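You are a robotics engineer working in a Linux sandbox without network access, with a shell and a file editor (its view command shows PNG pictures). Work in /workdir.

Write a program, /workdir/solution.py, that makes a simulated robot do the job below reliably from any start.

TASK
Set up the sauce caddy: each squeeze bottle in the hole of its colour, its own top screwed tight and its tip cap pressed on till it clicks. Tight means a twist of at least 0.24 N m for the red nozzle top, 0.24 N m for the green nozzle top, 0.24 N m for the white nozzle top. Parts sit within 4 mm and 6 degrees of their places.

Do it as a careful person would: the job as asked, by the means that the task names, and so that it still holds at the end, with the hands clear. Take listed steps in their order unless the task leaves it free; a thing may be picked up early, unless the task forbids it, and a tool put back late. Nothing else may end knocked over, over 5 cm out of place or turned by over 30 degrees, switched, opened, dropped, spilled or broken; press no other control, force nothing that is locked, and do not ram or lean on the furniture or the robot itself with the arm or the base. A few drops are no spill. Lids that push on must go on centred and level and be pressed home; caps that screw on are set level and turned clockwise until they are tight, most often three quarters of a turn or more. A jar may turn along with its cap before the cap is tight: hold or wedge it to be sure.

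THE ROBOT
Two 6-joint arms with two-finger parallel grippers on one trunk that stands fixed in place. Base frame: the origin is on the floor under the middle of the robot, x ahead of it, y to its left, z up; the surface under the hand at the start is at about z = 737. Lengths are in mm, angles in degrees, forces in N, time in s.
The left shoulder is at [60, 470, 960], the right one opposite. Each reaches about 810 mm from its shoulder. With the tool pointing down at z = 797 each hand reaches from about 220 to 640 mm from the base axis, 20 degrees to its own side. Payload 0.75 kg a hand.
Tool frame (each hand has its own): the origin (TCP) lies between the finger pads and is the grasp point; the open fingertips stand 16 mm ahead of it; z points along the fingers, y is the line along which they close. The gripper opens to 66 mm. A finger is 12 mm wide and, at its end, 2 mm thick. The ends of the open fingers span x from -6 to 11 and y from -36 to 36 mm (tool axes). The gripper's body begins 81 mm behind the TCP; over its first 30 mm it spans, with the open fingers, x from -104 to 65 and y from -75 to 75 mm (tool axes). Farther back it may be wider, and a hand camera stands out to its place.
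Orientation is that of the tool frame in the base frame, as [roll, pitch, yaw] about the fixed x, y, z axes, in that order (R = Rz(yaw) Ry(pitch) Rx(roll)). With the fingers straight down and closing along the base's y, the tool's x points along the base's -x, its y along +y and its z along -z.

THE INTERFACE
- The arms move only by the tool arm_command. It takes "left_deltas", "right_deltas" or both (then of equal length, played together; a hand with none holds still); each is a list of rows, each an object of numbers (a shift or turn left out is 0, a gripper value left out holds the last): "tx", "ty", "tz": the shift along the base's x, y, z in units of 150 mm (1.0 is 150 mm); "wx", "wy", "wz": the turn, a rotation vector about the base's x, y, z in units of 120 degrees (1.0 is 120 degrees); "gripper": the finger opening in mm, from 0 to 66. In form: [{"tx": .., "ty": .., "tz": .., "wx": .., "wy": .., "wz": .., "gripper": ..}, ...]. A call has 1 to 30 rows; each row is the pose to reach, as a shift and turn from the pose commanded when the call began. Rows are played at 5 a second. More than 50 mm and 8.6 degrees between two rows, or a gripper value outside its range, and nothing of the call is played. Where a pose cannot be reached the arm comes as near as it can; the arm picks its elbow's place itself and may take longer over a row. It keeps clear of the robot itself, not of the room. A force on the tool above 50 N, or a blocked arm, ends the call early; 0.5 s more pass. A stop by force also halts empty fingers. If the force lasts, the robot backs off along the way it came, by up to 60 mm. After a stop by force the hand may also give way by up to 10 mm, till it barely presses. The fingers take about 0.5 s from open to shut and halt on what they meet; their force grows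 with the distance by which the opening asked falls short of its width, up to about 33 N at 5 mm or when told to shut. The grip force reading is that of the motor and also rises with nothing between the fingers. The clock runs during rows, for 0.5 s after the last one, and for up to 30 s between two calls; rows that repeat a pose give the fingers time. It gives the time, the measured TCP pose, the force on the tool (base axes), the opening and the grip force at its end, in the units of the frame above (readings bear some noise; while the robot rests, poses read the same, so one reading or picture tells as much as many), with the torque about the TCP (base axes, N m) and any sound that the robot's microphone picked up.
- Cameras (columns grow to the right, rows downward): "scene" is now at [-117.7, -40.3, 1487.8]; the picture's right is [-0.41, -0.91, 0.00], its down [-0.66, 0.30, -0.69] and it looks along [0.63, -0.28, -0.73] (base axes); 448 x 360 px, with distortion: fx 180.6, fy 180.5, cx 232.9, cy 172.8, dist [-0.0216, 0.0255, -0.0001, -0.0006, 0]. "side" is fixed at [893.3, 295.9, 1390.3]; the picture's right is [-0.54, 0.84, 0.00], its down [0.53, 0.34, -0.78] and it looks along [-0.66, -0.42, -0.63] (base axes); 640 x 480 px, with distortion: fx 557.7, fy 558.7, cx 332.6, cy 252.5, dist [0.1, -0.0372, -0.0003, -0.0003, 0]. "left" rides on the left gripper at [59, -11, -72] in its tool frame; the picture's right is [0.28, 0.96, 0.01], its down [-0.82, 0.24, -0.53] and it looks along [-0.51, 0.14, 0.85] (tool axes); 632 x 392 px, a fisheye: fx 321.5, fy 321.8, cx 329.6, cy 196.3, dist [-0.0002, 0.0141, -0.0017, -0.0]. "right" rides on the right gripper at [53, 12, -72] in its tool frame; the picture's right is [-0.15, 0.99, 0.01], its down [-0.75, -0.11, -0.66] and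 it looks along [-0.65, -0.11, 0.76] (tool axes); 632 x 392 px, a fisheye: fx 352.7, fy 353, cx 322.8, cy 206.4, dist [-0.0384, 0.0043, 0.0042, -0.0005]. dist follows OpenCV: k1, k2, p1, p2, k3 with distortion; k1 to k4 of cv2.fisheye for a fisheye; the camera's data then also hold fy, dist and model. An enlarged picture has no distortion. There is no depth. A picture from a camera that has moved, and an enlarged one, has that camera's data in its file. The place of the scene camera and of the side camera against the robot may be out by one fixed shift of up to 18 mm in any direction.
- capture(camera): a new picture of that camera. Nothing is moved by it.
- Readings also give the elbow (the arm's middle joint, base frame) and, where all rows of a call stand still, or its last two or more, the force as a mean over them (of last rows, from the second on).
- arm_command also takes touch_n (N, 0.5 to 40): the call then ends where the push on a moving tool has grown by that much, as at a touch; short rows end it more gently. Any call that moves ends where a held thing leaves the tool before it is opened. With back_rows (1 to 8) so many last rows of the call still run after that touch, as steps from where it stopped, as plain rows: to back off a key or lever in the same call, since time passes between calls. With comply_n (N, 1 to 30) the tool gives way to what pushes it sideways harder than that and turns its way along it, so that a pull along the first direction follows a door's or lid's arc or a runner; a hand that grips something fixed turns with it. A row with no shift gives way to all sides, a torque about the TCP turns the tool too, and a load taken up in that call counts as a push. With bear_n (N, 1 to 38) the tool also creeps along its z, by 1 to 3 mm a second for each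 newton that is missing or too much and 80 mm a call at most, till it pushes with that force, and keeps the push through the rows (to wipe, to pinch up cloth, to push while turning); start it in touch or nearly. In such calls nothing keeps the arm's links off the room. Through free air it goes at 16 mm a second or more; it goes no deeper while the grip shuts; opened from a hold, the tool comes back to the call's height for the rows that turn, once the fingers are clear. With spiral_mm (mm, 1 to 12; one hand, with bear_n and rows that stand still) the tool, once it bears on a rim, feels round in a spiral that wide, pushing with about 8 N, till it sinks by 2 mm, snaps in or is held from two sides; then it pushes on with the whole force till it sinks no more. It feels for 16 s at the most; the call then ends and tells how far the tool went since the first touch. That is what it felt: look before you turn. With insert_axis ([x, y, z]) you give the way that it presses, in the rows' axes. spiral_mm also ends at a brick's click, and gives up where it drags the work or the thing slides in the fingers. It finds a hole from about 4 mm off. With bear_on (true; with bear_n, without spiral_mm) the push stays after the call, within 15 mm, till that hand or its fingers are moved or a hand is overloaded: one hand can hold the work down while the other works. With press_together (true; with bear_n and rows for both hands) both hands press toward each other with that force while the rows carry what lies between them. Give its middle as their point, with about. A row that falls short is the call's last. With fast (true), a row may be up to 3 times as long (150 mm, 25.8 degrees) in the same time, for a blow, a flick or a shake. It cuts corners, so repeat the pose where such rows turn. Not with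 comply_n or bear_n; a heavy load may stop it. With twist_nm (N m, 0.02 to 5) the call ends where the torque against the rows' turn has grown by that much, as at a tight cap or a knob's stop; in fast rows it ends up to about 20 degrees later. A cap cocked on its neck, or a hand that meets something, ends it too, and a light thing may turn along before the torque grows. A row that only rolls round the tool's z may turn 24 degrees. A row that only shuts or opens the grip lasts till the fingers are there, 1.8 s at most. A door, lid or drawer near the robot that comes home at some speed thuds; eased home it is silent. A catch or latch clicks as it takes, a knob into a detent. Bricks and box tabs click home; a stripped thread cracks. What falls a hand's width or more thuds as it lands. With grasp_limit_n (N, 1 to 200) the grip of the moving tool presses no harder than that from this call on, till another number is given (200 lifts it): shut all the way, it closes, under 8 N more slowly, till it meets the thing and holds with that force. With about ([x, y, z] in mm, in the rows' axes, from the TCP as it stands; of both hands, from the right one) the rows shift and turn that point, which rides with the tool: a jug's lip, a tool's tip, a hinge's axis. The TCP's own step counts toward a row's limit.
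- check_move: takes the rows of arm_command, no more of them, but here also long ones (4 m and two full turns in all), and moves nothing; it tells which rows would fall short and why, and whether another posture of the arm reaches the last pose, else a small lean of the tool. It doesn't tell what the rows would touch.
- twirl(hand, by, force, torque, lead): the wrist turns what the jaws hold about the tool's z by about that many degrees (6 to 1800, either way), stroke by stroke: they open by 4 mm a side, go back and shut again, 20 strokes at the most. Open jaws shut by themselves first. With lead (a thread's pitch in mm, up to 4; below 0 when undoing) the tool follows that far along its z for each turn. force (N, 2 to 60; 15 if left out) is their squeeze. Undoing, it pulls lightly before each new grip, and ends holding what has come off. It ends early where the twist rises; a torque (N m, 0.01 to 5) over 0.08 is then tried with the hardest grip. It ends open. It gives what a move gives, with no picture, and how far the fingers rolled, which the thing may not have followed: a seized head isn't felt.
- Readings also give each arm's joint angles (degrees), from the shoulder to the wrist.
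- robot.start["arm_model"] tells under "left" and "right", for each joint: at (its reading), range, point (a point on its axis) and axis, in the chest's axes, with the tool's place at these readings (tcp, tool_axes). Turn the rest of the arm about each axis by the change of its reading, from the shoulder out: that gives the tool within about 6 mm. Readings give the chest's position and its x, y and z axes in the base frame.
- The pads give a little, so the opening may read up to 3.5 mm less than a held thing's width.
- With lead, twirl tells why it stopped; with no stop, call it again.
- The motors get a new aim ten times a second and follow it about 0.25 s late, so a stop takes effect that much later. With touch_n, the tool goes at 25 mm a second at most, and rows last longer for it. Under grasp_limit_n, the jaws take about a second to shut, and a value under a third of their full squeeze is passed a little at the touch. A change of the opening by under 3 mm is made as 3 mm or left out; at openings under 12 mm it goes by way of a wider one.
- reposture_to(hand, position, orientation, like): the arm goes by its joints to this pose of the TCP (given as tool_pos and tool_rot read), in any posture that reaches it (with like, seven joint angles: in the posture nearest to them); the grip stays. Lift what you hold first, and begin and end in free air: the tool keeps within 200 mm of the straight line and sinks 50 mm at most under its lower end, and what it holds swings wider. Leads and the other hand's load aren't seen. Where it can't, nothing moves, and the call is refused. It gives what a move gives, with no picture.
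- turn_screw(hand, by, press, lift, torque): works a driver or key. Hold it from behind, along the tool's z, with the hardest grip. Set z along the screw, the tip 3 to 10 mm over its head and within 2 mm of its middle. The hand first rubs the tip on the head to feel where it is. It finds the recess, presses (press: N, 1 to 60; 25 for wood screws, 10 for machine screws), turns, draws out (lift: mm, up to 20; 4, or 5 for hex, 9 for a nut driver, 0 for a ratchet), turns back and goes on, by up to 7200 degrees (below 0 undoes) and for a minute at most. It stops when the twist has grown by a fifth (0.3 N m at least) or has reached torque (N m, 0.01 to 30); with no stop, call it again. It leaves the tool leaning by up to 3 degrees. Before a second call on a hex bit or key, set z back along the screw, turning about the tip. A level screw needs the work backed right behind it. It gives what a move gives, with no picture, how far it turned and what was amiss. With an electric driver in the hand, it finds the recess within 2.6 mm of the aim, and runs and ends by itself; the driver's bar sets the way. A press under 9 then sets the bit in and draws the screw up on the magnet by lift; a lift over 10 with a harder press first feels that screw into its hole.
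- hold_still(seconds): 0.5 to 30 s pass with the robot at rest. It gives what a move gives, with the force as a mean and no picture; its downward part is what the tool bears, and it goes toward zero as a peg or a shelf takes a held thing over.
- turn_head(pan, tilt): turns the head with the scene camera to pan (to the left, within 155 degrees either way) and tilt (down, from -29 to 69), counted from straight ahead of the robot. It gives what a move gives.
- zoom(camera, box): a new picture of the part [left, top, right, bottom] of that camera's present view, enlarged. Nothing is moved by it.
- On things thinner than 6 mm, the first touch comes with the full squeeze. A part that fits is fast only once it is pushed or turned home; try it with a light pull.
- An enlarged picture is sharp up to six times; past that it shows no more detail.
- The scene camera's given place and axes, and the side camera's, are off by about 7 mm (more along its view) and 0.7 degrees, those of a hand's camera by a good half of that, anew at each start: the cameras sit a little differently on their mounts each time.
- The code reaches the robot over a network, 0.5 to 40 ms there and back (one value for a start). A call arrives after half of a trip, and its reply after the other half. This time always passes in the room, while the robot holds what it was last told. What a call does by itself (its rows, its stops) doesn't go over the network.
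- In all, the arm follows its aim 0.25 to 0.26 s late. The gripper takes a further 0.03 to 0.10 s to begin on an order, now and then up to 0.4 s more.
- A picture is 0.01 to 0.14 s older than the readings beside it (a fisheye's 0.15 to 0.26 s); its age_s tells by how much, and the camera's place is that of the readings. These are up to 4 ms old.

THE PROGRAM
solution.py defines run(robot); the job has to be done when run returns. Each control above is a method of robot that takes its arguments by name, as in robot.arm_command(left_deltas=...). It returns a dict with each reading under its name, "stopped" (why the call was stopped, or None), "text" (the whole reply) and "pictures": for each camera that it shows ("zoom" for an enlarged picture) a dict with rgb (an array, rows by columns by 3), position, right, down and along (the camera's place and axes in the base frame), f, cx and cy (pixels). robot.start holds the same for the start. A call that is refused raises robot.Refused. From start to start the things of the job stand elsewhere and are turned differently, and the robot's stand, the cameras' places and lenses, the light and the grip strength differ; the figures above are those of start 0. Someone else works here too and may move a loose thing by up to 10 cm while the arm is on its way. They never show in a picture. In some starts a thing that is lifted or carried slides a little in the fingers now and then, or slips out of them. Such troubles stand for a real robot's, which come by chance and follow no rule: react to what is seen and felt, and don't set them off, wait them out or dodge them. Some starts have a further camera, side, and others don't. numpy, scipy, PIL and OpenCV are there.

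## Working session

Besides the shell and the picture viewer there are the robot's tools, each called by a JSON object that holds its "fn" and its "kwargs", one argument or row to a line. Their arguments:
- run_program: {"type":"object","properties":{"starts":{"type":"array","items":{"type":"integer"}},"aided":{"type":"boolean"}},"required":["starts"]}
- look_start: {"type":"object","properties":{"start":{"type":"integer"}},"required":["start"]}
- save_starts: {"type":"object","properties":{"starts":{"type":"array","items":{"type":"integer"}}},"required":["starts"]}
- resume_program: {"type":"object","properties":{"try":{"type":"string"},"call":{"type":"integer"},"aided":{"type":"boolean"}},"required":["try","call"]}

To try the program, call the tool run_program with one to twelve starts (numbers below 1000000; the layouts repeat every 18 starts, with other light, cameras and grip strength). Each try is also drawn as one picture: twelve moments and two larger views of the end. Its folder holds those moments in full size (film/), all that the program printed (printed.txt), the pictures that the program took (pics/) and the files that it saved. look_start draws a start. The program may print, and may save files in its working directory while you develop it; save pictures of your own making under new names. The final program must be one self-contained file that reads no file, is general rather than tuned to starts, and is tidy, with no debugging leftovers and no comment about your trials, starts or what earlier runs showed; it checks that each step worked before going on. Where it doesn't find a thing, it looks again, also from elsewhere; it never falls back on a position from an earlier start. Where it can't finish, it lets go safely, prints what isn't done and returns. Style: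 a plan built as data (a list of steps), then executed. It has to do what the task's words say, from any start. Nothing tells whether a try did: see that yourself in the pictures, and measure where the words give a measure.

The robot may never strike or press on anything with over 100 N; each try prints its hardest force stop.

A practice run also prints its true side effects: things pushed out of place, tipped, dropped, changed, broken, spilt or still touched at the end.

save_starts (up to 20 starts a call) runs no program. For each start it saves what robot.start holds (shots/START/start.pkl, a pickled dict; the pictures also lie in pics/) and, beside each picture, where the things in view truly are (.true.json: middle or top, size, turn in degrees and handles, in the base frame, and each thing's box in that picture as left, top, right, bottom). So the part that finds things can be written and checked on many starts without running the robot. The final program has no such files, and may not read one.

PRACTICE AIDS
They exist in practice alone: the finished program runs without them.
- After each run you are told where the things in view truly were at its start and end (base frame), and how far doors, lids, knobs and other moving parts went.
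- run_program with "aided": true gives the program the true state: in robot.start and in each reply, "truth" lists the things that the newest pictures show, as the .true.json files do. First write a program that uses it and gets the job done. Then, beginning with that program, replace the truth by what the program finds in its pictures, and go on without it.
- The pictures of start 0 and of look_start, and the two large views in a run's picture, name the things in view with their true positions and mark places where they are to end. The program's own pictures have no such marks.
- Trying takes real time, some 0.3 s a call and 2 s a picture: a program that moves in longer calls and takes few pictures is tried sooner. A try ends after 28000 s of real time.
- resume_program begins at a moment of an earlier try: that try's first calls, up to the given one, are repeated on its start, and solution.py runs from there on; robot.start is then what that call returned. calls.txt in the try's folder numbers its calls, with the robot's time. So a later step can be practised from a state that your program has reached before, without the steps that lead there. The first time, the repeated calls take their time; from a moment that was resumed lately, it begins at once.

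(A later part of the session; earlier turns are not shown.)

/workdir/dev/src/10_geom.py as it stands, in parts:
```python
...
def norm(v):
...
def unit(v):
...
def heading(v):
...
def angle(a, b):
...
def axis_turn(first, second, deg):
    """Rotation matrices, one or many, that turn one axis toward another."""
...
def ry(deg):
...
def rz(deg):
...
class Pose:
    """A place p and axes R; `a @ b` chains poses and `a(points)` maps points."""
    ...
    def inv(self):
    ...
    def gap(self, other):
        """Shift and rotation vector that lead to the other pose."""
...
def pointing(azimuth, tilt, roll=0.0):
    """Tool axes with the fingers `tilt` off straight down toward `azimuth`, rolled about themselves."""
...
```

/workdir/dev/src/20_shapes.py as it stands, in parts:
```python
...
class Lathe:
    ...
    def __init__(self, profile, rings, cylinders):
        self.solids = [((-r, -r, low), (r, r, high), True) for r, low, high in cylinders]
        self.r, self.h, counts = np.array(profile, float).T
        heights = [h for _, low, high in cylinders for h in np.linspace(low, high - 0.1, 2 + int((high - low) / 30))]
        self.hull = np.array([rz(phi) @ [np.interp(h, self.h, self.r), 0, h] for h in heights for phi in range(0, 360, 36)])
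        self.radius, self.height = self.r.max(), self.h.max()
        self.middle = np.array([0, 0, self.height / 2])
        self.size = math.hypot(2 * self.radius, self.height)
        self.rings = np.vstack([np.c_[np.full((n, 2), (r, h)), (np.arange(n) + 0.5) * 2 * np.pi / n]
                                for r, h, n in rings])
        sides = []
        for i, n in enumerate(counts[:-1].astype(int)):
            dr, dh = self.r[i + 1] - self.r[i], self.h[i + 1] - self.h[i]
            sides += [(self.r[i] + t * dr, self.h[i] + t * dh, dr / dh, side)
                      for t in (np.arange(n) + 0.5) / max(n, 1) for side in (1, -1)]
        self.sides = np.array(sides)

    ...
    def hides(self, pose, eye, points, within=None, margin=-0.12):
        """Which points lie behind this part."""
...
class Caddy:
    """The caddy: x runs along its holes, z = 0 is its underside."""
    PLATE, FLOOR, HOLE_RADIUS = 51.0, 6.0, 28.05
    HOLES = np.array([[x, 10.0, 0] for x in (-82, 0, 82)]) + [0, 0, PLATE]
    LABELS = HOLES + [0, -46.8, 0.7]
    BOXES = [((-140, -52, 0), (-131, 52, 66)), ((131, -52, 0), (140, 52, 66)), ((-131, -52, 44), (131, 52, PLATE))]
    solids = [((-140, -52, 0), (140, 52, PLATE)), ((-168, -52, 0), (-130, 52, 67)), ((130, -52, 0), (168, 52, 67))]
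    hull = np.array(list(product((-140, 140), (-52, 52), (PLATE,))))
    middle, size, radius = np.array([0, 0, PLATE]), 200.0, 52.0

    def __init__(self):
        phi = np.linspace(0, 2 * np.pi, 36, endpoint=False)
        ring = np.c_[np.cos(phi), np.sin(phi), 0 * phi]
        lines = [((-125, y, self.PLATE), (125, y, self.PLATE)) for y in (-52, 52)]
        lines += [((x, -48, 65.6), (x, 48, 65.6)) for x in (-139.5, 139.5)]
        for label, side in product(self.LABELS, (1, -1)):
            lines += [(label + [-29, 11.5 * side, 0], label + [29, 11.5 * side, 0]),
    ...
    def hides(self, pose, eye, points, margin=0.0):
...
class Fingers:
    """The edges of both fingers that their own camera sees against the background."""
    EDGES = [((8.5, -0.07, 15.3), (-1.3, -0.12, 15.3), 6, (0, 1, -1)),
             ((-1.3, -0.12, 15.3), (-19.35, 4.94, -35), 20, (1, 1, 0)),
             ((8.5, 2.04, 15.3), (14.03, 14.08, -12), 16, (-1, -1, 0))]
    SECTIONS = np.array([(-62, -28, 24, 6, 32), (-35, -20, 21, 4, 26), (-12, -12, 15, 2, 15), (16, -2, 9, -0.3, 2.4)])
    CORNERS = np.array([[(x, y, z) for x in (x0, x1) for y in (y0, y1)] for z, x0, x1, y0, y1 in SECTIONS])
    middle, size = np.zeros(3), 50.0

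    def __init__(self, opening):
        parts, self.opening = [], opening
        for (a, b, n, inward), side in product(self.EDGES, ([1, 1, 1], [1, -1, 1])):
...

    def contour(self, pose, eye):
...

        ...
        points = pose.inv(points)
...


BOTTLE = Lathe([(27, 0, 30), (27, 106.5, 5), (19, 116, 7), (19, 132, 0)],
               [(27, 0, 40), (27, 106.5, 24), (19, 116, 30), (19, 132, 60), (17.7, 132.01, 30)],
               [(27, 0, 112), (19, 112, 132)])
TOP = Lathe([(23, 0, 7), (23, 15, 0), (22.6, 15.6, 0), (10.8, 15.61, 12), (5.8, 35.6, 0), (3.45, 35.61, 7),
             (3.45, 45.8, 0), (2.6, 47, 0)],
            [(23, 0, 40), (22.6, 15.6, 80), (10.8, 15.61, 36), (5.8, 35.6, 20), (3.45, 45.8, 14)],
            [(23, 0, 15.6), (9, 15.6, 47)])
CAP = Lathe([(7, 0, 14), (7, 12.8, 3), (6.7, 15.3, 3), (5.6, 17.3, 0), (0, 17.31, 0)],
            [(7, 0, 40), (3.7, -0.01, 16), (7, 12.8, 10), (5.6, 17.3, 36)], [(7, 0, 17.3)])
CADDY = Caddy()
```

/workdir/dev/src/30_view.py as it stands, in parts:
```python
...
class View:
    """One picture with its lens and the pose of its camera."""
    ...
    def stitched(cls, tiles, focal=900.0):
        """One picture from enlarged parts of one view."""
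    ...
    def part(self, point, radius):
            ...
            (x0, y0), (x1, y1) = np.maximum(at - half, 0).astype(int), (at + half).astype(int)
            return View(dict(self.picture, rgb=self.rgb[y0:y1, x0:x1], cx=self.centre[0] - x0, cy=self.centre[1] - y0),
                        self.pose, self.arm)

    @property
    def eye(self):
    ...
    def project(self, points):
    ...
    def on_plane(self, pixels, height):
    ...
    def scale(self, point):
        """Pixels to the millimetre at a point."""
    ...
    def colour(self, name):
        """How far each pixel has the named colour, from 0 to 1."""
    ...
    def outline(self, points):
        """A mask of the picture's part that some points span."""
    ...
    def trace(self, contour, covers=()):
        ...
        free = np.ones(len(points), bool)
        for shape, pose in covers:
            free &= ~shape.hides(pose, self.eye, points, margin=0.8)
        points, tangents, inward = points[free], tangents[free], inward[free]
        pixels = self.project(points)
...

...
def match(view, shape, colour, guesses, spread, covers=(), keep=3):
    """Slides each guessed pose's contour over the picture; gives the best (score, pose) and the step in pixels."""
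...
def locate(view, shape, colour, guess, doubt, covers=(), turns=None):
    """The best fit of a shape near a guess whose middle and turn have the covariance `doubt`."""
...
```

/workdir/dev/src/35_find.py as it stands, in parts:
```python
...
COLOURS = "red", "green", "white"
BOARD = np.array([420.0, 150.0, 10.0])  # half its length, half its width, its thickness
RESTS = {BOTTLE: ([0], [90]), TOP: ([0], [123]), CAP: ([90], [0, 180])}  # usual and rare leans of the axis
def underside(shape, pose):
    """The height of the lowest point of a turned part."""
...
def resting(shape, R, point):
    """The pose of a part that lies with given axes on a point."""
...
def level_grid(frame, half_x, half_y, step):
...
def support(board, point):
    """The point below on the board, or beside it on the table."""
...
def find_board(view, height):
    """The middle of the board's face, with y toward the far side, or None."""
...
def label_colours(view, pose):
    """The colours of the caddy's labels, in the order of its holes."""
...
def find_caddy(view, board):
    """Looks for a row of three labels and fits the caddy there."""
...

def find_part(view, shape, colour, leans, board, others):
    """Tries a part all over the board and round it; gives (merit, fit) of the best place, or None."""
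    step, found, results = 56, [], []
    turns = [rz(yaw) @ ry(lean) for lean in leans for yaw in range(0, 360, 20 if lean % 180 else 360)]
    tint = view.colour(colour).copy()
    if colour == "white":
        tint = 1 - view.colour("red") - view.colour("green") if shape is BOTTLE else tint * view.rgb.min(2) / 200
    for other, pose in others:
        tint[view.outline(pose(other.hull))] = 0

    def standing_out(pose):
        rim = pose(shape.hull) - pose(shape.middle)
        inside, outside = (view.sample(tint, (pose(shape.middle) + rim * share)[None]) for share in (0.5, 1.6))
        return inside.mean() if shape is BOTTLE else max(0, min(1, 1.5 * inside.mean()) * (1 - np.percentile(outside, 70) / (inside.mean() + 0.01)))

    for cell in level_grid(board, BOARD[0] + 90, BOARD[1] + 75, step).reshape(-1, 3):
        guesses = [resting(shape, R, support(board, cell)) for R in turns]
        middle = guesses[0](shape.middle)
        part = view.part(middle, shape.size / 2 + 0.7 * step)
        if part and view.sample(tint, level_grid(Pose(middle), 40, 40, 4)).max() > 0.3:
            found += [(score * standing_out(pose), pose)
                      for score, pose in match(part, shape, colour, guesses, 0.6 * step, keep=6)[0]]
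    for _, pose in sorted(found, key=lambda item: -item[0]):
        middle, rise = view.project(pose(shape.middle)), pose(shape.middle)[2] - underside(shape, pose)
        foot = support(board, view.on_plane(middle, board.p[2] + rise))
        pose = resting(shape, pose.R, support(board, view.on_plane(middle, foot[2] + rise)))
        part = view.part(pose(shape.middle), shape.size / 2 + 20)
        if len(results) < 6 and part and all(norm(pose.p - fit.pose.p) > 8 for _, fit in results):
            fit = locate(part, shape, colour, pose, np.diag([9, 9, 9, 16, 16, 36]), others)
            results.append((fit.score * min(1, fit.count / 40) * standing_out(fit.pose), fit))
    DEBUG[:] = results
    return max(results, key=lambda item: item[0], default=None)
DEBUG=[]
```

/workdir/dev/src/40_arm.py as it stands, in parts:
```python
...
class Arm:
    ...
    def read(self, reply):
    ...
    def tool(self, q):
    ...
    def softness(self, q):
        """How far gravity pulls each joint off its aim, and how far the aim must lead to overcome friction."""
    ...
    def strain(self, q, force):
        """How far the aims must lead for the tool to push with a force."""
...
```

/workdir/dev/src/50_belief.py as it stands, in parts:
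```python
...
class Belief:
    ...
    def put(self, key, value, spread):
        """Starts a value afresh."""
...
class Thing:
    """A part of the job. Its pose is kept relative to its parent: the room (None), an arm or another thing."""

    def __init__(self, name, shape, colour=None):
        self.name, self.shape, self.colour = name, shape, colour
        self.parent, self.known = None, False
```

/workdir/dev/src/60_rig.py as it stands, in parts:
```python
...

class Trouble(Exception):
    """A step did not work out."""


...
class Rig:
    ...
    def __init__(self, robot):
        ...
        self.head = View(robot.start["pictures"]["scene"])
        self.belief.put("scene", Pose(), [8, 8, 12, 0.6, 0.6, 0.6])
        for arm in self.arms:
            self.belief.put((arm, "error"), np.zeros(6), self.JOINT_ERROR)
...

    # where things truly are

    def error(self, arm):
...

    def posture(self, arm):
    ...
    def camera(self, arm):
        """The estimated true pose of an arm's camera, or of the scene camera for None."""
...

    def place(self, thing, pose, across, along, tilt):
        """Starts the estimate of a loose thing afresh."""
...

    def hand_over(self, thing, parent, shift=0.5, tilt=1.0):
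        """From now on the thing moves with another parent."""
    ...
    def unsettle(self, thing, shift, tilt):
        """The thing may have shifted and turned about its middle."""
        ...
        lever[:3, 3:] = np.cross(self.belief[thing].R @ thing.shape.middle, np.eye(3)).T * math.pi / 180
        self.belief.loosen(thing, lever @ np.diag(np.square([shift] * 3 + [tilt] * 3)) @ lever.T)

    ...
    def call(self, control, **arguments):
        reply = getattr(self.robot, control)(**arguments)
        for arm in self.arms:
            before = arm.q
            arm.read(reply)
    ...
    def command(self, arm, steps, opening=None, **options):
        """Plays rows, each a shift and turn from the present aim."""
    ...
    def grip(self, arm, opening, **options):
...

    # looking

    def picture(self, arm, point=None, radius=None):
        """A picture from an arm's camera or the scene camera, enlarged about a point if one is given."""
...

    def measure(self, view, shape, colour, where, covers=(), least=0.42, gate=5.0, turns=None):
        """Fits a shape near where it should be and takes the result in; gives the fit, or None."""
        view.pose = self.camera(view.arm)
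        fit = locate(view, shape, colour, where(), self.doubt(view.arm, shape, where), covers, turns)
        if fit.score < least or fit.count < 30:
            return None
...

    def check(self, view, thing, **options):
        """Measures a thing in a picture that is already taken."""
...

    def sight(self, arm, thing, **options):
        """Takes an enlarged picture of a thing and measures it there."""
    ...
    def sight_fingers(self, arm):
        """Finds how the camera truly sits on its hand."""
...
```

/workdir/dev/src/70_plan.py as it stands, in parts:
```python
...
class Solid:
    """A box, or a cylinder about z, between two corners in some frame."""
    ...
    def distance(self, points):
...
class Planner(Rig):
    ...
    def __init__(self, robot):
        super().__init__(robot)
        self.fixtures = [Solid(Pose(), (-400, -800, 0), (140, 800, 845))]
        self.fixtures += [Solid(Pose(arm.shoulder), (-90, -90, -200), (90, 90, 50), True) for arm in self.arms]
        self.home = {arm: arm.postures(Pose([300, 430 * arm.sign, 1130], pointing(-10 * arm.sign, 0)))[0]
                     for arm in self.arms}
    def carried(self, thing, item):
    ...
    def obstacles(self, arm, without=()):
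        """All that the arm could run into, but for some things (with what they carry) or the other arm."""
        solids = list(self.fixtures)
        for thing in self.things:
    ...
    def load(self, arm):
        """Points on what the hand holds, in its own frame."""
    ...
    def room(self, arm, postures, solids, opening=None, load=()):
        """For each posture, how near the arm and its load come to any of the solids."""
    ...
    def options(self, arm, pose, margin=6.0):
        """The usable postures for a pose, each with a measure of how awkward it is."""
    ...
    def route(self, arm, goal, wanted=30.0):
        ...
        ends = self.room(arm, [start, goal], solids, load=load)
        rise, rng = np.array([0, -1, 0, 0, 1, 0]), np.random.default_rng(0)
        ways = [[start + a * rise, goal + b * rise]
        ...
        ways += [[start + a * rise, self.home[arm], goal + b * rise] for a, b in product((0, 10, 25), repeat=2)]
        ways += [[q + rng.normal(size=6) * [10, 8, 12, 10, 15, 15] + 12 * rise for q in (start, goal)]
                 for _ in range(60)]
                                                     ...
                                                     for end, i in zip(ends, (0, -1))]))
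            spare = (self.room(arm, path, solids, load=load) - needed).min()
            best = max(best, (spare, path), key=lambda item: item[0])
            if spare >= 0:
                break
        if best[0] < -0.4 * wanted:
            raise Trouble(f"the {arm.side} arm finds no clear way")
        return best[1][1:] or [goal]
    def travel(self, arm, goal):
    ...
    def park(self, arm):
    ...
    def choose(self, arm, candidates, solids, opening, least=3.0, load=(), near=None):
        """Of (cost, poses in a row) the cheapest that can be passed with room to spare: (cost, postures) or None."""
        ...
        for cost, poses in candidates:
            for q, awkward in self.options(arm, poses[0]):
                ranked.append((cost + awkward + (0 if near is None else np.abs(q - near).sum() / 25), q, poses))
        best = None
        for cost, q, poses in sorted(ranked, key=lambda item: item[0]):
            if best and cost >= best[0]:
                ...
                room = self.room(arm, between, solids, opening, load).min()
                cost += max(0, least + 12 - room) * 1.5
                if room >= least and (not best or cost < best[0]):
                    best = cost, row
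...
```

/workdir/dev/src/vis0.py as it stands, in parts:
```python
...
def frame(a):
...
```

```bash
cd /workdir && python3 - <<'E'
p='dev/src/35_find.py'; s=open(p).read()
a=s.index("def find_part")
s=s[:a]+'''def find_part(view, shape, colour, leans, board, others):
    """Tries a part all over the board and round it; gives (merit, fit) of the best place, or None."""
    step, found, results = 56, [], []
    turns = [rz(yaw) @ ry(lean) for lean in leans for yaw in range(0, 360, 20 if lean % 180 else 360)]
    tint = view.colour(colour).copy()
    if colour == "white":  # a white bottle takes on the colour of the board below it
        tint = 1 - view.colour("red") - view.colour("green") if shape is BOTTLE else tint * view.rgb.min(2) / 200
    for other, pose in others:
        tint[view.outline(pose(other.hull))] = 0
    view.cache["tint"] = tint

    def likeliness(part, pose):
        inside = part.outline(pose(shape.hull))
        size = 2 * int(0.6 * shape.radius * part.scale(pose.p)) + 3
        outside = (cv2.dilate(np.uint8(inside), np.ones((size, size))) > 0) & ~inside
        if not inside.any() or not outside.any():
            return 0.0
        own = part.cache["tint"][inside].mean() + 1e-3
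        contrast = 1 if shape is BOTTLE else max(0, 1 - part.cache["tint"][outside].mean() / own)
        beyond = max(0, board.inv(pose(shape.middle))[1] - BOARD[1] - 20)
        return min(1, 1.5 * own) * contrast / (1 + (beyond / 30) ** 2)

    for cell in level_grid(board, BOARD[0] + 90, BOARD[1] + 75, step).reshape(-1, 3):
        guesses = [resting(shape, R, support(board, cell)) for R in turns]
        part = view.part(guesses[0](shape.middle), shape.size / 2 + 0.7 * step)
        if part and part.cache["tint"].max() > 0.3:
            found += [(score * likeliness(part, pose), pose)
                      for score, pose in match(part, shape, colour, guesses, 0.6 * step, others, keep=6)[0]]
    for _, pose in sorted(found, key=lambda item: -item[0]):
        middle, rise = view.project(pose(shape.middle)), pose(shape.middle)[2] - underside(shape, pose)
        foot = support(board, view.on_plane(middle, board.p[2] + rise))
        pose = resting(shape, pose.R, support(board, view.on_plane(middle, foot[2] + rise)))
        part = view.part(pose(shape.middle), shape.size / 2 + 20)
        if len(results) < 6 and part and all(norm(pose.p - fit.pose.p) > 8 for _, fit in results):
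            fit = locate(part, shape, colour, pose, np.diag([9, 9, 9, 16, 16, 36]), others)
            results.append((fit.score * min(1, fit.count / 40) * likeliness(part, fit.pose), fit))
    DEBUG[:] = results
    return max(results, key=lambda item: item[0], default=None)
DEBUG=[]
'''
open(p,'w').write(s)
p='dev/src/30_view.py'; s=open(p).read()
s=s.replace('''            return View(dict(self.picture, rgb=self.rgb[y0:y1, x0:x1], cx=self.centre[0] - x0, cy=self.centre[1] - y0),
                        self.pose, self.arm)
''','''            part = View(dict(self.picture, rgb=self.rgb[y0:y1, x0:x1], cx=self.centre[0] - x0, cy=self.centre[1] - y0),
                        self.pose, self.arm)
            part.cache = {key: image[y0:y1, x0:x1] for key, image in self.cache.items() if isinstance(key, str)}
            return part
''')
s=s.replace('''        for shape, pose in covers:
            free &= ~shape.hides(pose, self.eye, points, margin=0.8)
''','''        for shape, pose in covers if len(points) else ():
            way, to = unit(points - self.eye), pose(shape.middle) - self.eye
            if np.linalg.norm(np.cross(way, to), axis=1).min() < shape.reach:
                free &= ~shape.hides(pose, self.eye, points, margin=0.8)
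''')
open(p,'w').write(s)
p='dev/src/20_shapes.py'; s=open(p).read()
s=s.replace("        self.size = math.hypot(2 * self.radius, self.height)\n","        self.size = math.hypot(2 * self.radius, self.height)\n        self.reach = self.size / 2 + 1\n")
s=s.replace("middle, size, radius = np.array([0, 0, PLATE]), 200.0, 52.0","middle, size, reach = np.array([0, 0, PLATE]), 200.0, 160.0")
s=s.replace("middle, size = np.zeros(3), 50.0","middle, size, reach = np.zeros(3), 50.0, 95.0")
open(p,'w').write(s)
E
OMP_NUM_THREADS=1 python3 dev/s2.py | sed 's/off.*|//'
```

```text
20 caddy .85  .72/.00 .68/.19 .62/.37 .76/.04 .77/.04 .55/.12 .66/.00(-180) .55/.00(3) .41/.17(179) 13s
22 caddy .84  .47/.00 .50/.18 .58/.36 .70/.12 .71/.04 .44/.08 .64/.27(172) .63/.00(-4) .44/.25(177) 14s
23 caddy .79  .75/.42 .67/.00 .60/.37 .75/.06 .77/.04 .61/.07 .70/.10(-1) .64/.00(-177) .56/.22(-2) 13s
24 caddy .84  .64/.32 .67/.36 .63/.43 .78/.14 .10/.05 .47/.08 .60/.25(6) .64/.00(-179) .63/.17(-175) 13s
26 caddy .79  .69/.36 .51/.24 .60/.38 .70/.07 .80/.00 .49/.09 .70/.09(-1) .75/.00(1) .47/.22(4) 13s
27 caddy .79  .78/.00 .69/.29 .65/.37 .69/.11 .72/.00 .37/.11 .64/.23(179) .62/.02(177) .44/.14(176) 13s
30 caddy .80  .68/.33 .64/.00 .57/.34 .68/.16 .75/.03 .62/.06 .51/.20(177) .58/.00(178) .50/.16(178) 14s
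31 caddy .83  .74/.42 .69/.23 .68/.35 .76/.06 .75/.00 .52/.11 .71/.05(10) .64/.04(179) .57/.22(-173) 13s
32 caddy .78  .69/.27 .64/.62 .62/.34 .74/.09 .75/.00 .49/.07 .75/.22(0) .76/.00(178) .42/.17(6) 13s
33 caddy .84  .73/.35 .78/.00 .58/.40 .70/.07 .77/.00 .63/.08 .72/.06(178) .78/.00(-180) .44/.26(179) 13s
34 caddy .81  .71/.33 .69/.18 .62/.35 .77/.05 .75/.06 .49/.08 .54/.00(-179) .77/.01(-0) .27/.16(-7) 13s
35 caddy .85  .74/.36 .78/.00 .62/.39 .78/.07 .78/.04 .62/.07 .72/.08(-1) .78/.00(-2) .54/.20(4) 13s
0 caddy .83  .69/.35 .32/.12 .64/.39 .74/.07 .74/.00 .55/.05 .62/.15(-175) .67/.00(1) .51/.27(0) 12s
1 caddy .84  .73/.32 .74/.34 .61/.32 .72/.04 .77/.03 .39/.08 .57/.00(102) .77/.00(2) .59/.20(78) 13s
2 caddy .82  .68/.00 .68/.18 .59/.36 .75/.04 .73/.02 .52/.12 .66/.00(179) .57/.00(-6) .43/.15(-179) 12s
3 caddy .81  .71/.00 .56/.19 .65/.36 .78/.04 .78/.04 .67/.05 .60/.05(-1) .66/.00(-2) .52/.16(0) 12s
```

```bash
cd /workdir && python3 - <<'E'
p='dev/src/35_find.py'; s=open(p).read()
s=s.replace("    DEBUG[:] = results\n","").replace("DEBUG=[]\n","")
open(p,'w').write(s)

p='dev/src/50_belief.py'; s=open(p).read()
s=s.replace('''Its pose is kept relative to its parent: the room (None), an arm or another thing."""''','''Its pose is kept relative to its parent: an arm, another thing or the room (None)."""''')
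s=s.replace("        self.parent, self.known = None, False\n","        self.parent = None\n        self.known = self.inspected = self.fastened = False\n")
open(p,'w').write(s)

p='dev/src/60_rig.py'; s=open(p).read()
s=s.replace('''        self.belief.put("scene", Pose(), [8, 8, 12, 0.6, 0.6, 0.6])
''','''        self.floor, self.clicks = Thing("face of the board", None), 0
        self.belief.put(self.floor, Pose([440, 0, TABLE_HEIGHT + BOARD[2]]), [0.01, 0.01, 10, 0.4, 0.4, 0.01])
        self.belief.put("scene", Pose(), [9, 9, 12, 0.6, 0.6, 0.6])
''')
a=s.index("    def place(self"); b=s.index("    def hand_over")
s=s[:a]+'''    def place(self, thing, parent, pose, spread):
        """Starts the estimate of a thing afresh, from its pose in the parent's frame."""
        thing.parent, thing.known = parent, True
        self.belief.put(thing, pose, np.full(6, 0.01))
        self.unsettle(thing, spread[:3], spread[3:])

'''+s[b:]
s=s.replace("np.diag(np.square([shift] * 3 + [tilt] * 3))","np.diag(np.square(np.r_[np.ones(3) * shift, np.ones(3) * tilt]))")
s=s.replace('''        reply = getattr(self.robot, control)(**arguments)
''','''        reply = getattr(self.robot, control)(**arguments)
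        self.clicks += any(sound in str(reply.get("heard")) for sound in ("snap", "click"))
''')
s=s.replace('''class Trouble(Exception):''','''TABLE_HEIGHT = 737.0  # roughly; the true height is measured


class Trouble(Exception):''')
s=s.replace('''    # looking
''','''    def roll(self, arm, degrees, push=0.0, wait=1, **options):
        """Turns the hand about its own axis, pushing down if asked to."""
        start, rows = arm.tool(arm.aim), math.ceil(abs(degrees) / (16 if options else 23))
        extra = arm.strain(arm.q, -push * Z)
        arm.lead = arm.lead + extra
        pushed = arm.tool(arm.aim)
        steps = [start.gap(pushed @ Pose(R=rz(degrees * min(i / rows, 1)))) for i in range(not push, rows + wait + 1)]
        reply = self.command(arm, steps, **options)
        if reply["stopped"]:
            arm.lead = arm.softness(arm.q)[0]
        return reply

    # looking
''')
open(p,'w').write(s)

p='dev/src/70_plan.py'; s=open(p).read()
a=s.index("        self.fixtures = [Solid(Pose(), (-400"); b=s.index("        self.home = ")
s=s[:a]+'''        self.stand = [Solid(Pose(), (-400, -800, 0), (140, 800, 845))]
        self.stand += [Solid(Pose(arm.shoulder), (-90, -90, -200), (90, 90, 50), True) for arm in self.arms]
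        self.furniture = [Solid(Pose(), (140, -900, 0), (1000, 900, TABLE_HEIGHT + 165))]
        self.chance, self.whim = np.random.default_rng(0), 0.0  # the whim varies the choices after a failure
'''+s[b:]
s=s.replace("solids = list(self.fixtures)","solids = self.stand + self.furniture")
s=s.replace("rise, rng = np.array([0, -1, 0, 0, 1, 0]), np.random.default_rng(0)","rise = np.array([0, -1, 0, 0, 1, 0])").replace("rng.normal","self.chance.normal")
s=s.replace('''            spare = (self.room(arm, path, solids, load=load) - needed).min()
            best = max(best, (spare, path), key=lambda item: item[0])
            if spare >= 0:
                break
        if best[0] < -0.4 * wanted:
''','''            spare = ((self.room(arm, path, solids, load=load) - needed) / np.maximum(needed, 6)).min()
            best = max(best, (spare, path), key=lambda item: item[0])
            if spare >= 0:
                break
        if best[0] < -0.5:
''')
s=s.replace('''            for q, awkward in self.options(arm, poses[0]):
                ranked.append((cost + awkward + (0 if near is None else np.abs(q - near).sum() / 25), q, poses))
''','''            for q, awkward in self.options(arm, poses[0]):
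                detour = 0 if near is None else np.abs(q - near).sum() / 25
                ranked.append((cost + awkward + detour + self.whim * self.chance.random(), q, poses))
''')
s=s.replace('''                cost += max(0, least + 12 - room) * 1.5
''','''                cost += max(0, least + 12 - room) * 1.5 + sum(max(0, 42 - q[2]) / 2 for q in row[1:2])
''')
open(p,'w').write(s)
E
python3 - <<'E'
exec(open('/workdir/dev/util.py').read())
for n,kw,r in load(18,pics=False):
    if 'snap' in r.get('text',''): print({k:v for k,v in r.items() if not k.startswith(('left','right','truth','state','text'))})
E
cat > dev/src/75_survey.py <<'E'


# ---------------------------------------------------------------- keeping track of the things

Kit = namedtuple("Kit", "bottle top cap")


class Surveyor(Planner):
    """Finds the things, first from afar and then from near."""

    def __init__(self, robot):
        super().__init__(robot)
        self.board, self.caddy, self.holes = None, Thing("caddy", CADDY), {}
        self.kits = {colour: Kit(Thing(f"{colour} bottle", BOTTLE, colour), Thing(f"{colour} top", TOP, colour),
                                 Thing(f"{colour} cap", CAP, colour)) for colour in COLOURS}
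        self.things = [self.caddy] + [thing for things in zip(*self.kits.values()) for thing in things]

    def middle(self, thing):
        return self.pose(thing)(thing.shape.middle)

    def panorama(self, pan=0.0, tilt=52.0):
        self.call("turn_head", pan=pan, tilt=tilt)
        self.head = View(self.robot.capture(camera="scene")["pictures"]["scene"])
        points = np.array(list(product((320, 570), (-390, 0, 390), [self.pose(self.floor).p[2] + 20])))
        return View.stitched([self.picture(None, point, 0.25 * norm(point - self.head.eye)) for point in points])

    def survey(self):
        """Looks at everything with the scene camera, and seeks afresh what has left its place."""
        view = self.panorama()
        if self.board is None:
            self.furnish(view)
        for thing in self.things:
            if not thing.fastened and not (thing.known and self.confirm(view, thing)):
                self.seek(view, thing)
        self.furnish(view)
        return view

    def furnish(self, view):
        """Sets up the table, the board and the space behind it, where the leaflet may stand."""
        view.pose, floor = self.camera(view.arm), self.pose(self.floor)
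        board = find_board(view, floor.p[2]) or self.board
        if board is None:
            raise Trouble("the board is not in sight")
        self.board = board = floor @ Pose((floor.inv(board.p)) * [1, 1, 0], rz(heading(board.R[:, 0])))
        self.furniture = [Solid(board, (-2000, -230, -100), (2000, 1000, -BOARD[2] - 5)),
                          Solid(board, (-BOARD[0], -BOARD[1], -50), (*BOARD[:2], -5))]
        back = board @ Pose([0, BOARD[1] + 20, -BOARD[2]], axis_turn(1, 2, -20))
        walls = [Solid(back, (x, 0, 0), (x + 70, 200, 300)) for x in range(-350, 350, 70)]
        self.furniture += [wall for wall in walls
                           if all(wall.distance(self.middle(thing)) > 20 for thing in self.things if thing.known)]

    def confirm(self, view, thing):
        """Whether a wide picture shows a thing where it should be."""
        view.pose = self.camera(view.arm)
        part = view.part(self.middle(thing), thing.shape.reach + 40)
        self.unsettle(thing, 1, 0.5)
        return part and self.check(part, thing)

    def seek(self, view, thing):
        """Looks for a thing all over a wide picture; gives whether it is there."""
        view.pose = self.camera(view.arm)
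        if thing is self.caddy:
            fit = find_caddy(view, self.board)
            if fit is None or fit.score < 0.55:
                return False
            self.holes = dict(zip(label_colours(view, fit.pose), CADDY.HOLES))
            middle = view.on_plane(view.project(fit.pose(CADDY.middle)), self.board.p[2] + CADDY.PLATE)
            pose, spread = Pose(middle - CADDY.middle, rz(heading(fit.pose.R[:, 0]))), [40, 40, 0.5, 0.1, 0.1, 4]
        else:
            others = [(other.shape, self.pose(other)) for other in self.things
                      if other.known and not self.carried(other, thing) and (other.shape, thing.shape) != (CADDY, BOTTLE)]
            merit, fit = 0, None
            for leans in RESTS[thing.shape]:
                if merit < (0.5 if thing.shape is BOTTLE else 0.35):
                    merit, fit = max((merit, fit), find_part(view, thing.shape, thing.colour, leans, self.board, others),
                                     key=lambda item: item[0])
            if merit < (0.45 if thing.known else 0.22):
                return False
            pose, spread = self.rest_of(view, thing.shape, fit.pose)
        self.place(thing, self.floor, self.pose(self.floor).inv @ pose, spread)
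        thing.inspected = False
        part = view.part(self.middle(thing), thing.shape.reach + 12)
        if not (part and self.check(part, thing, least=0.3, spread=4)):
            self.place(thing, self.floor, self.pose(self.floor).inv @ pose, np.minimum(spread, [8, 8, 8, 20, 20, 20]))
        return True

    def rest_of(self, view, shape, seen):
        """How a part that was seen from afar lies on what is below it, and how surely."""
        lean = min(sum(RESTS[shape], []), key=lambda lean: abs(lean - angle(seen.axis, Z)))
        R, middle = rz(heading(seen.axis)) @ ry(lean), seen(shape.middle)
        for _ in range(3):
            pose = resting(shape, R, support(self.board, middle))
            middle = view.on_plane(view.project(seen(shape.middle)), pose(shape.middle)[2])
        if abs((np.abs(self.board.inv(middle)[:2]) - BOARD[:2]).max()) < 14:
            return pose, [40, 40, 5, 8, 8, 20]
        return pose, [40, 40, 1, 1, 1, 20]

    def face(self, arm, point, distances, headings, rolls, clear):
        """Takes an arm's camera to where it sees a point; gives whether it could."""
        ahead, candidates = heading(point - arm.shoulder), []
        for far, off, roll, tilt in product(distances, headings, rolls, range(0, 70, 10)):
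            R = pointing(ahead + off, tilt, roll)
            cost = tilt / 10 + abs(off - headings[0]) / 10 + (far - distances[0]) / 20
            candidates.append((cost, [Pose(point - R @ (arm.mount.p + far * unit([-0.4, 0, 1])), R)]))
        way = self.choose(arm, candidates, self.obstacles(arm), 66, clear, near=self.posture(arm))
        if way:
            self.travel(arm, way[1][0])
        return bool(way)

    def calibrate(self, arm):
        """Learns an arm's errors from its own fingers and from views of the caddy."""
        self.park(self.other(arm))
        self.grip(arm, 40)
        seen, fingers = 0, False
        for off, roll in (0, 180), (-35, -80), (35, 80), (0, 0), (-20, 130), (20, -130):
            if seen < 3 and self.face(arm, self.middle(self.caddy), (280, 340, 400), (off, off - 15, off + 15), [roll], 45):
                seen += bool(self.sight(arm, self.caddy))
                fingers = fingers or self.sight_fingers(arm)
        if seen < 2:
            self.caddy.known = False
            raise Trouble(f"the {arm.side} camera doesn't find the caddy")

    def search(self, thing):
        """Looks for a thing from above, place by place, with the hands' cameras."""
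        for along in sorted((-300, -100, 100, 300), key=lambda along: along * (1 if thing.shape is BOTTLE else -1)):
            point = self.board([along, 0, 0])
            arm = min(self.arms, key=lambda arm: norm(point - arm.shoulder))
            self.park(self.other(arm))
            if self.face(arm, point, (330, 380), (0, -30, 30), (0, 180), 45) and self.seek(self.picture(arm), thing):
                return
        raise Trouble(f"the {thing.name} is nowhere to be seen")

    def inspect(self, thing):
        """Finds from near how a part lies, and for a cap which of its ends is open."""
        arm = min(self.arms, key=lambda arm: norm(self.middle(thing) - arm.shoulder))
        self.park(self.other(arm))
        self.grip(arm, 66)
        if not self.face(arm, self.middle(thing), (170, 210, 260), (0, -30, 30, -60, 60), (0, 180), 25):
            raise Trouble(f"the {thing.name} is out of reach")
        view = self.picture(arm, self.middle(thing), thing.shape.reach + 15)
        pose, doubt = self.pose(thing), np.diag([16, 16, 9, 25, 25, 100])
        lying = angle(pose.axis, Z) > 45
        choices = [[rz(a + b) for b in range(0, 90, 15)] for a in range(0, 360, 90)] if lying else [None]
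        fit = max((locate(view, thing.shape, thing.colour, pose, doubt, self.covers(view, thing), turns)
                   for turns in choices), key=lambda fit: fit.score * min(1, fit.count / 40))
        self.place(thing, self.floor, self.pose(self.floor).inv @ fit.pose, [4, 4, 2, 3, 3, 3])
        if not self.check(view, thing):
            self.lose(thing)
        thing.inspected = True

    def find_again(self, arm, thing, shift=1.5, tilt=1.0):
        """Measures a thing that should not have moved much."""
        for slack in 1, 4:
            self.unsettle(thing, slack * shift, slack * tilt)
            if self.sight(arm, thing):
                return
        self.lose(thing)

    def lose(self, thing):
        thing.known = thing.fastened or isinstance(thing.parent, Arm)
        raise Trouble(f"the {thing.name} is not where it should be")
E
python3 - <<'E'
p='/workdir/dev/src/60_rig.py'; s=open(p).read()
a=s.index("    def check(self"); b=s.index("    def sight(self")
s=s[:a]+'''    def covers(self, view, thing):
        """What may hide a part of a thing."""
        return [(other.shape, self.pose(other)) for other in self.things if other.known and other is not thing] \\
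            + [(Fingers(arm.opening), self.pose(arm)) for arm in self.arms]

    def check(self, view, thing, **options):
        """Measures a thing in a picture that is already taken."""
        return self.measure(view, thing.shape, thing.colour, lambda: self.pose(thing), self.covers(view, thing), **options)

'''+s[b:]
s=s.replace("least=0.42, gate=5.0, turns=None):","least=0.42, gate=5.0, spread=None):")
s=s.replace('''        fit = locate(view, shape, colour, where(), self.doubt(view.arm, shape, where), covers, turns)
''','''        doubt = spread ** 2 * np.eye(6) if spread else self.doubt(view.arm, shape, where)
        fit = locate(view, shape, colour, where(), doubt, covers)
''')
s=s.replace('''    # where things truly are
''','''    def other(self, arm):
        return self.left if arm is self.right else self.right

    # where things truly are
''')
s=s.replace("def covers(self, view, thing)","def covers(self, thing)").replace("self.covers(view, thing)","self.covers(thing)")
open(p,'w').write(s)
p='/workdir/dev/src/75_survey.py'; s=open(p).read(); s=s.replace("self.covers(view, thing)","self.covers(thing)"); open(p,'w').write(s)
p='/workdir/dev/src/35_find.py'; s=open(p).read(); s=s.replace("gives (merit, fit) of the best place, or None.","gives the best (merit, fit).").replace("return max(results, key=lambda item: item[0], default=None)","return max(results, key=lambda item: item[0], default=(0, None))"); open(p,'w').write(s)
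E
```

```text
{'stopped': None, 'time_s': 290.1, 'chest position': [-0.4, -0.2, 960.0], 'chest axes': [[1.0, 0.0, 0.0004], [0.0, 1.0, -0.0001], [-0.0004, 0.0001, 1.0]], 'head pan, tilt': [-24.3, 46.6], 'heard': 'snap', 'pictures': {}}
```

```bash
cd /workdir; wc -l dev/src/*; cat dev/build.sh
```

```text
  111 dev/src/10_geom.py
  134 dev/src/20_shapes.py
  238 dev/src/30_view.py
  113 dev/src/35_find.py
   98 dev/src/40_arm.py
   87 dev/src/50_belief.py
  235 dev/src/60_rig.py
  158 dev/src/70_plan.py
  161 dev/src/75_survey.py
   99 dev/src/80_hand.py
  107 dev/src/base0.py
   66 dev/src/dbg.py
   69 dev/src/vis0.py
 1676 total
#!/bin/bash
# build.sh [exp.py | dbg | final]
cd /workdir
case "$1" in
  final) cat dev/src/[1-9][0-9]_*.py > solution.py ;;
  dbg) cat dev/src/[1-9][0-9]_*.py dev/src/dbg.py dev/src/dbgrun.py > solution.py ;;
  *) cat dev/src/[1-8][0-9]_*.py dev/src/dbg.py "$@" > solution.py ;;
esac
python3 -m py_compile solution.py && wc -l solution.py
```

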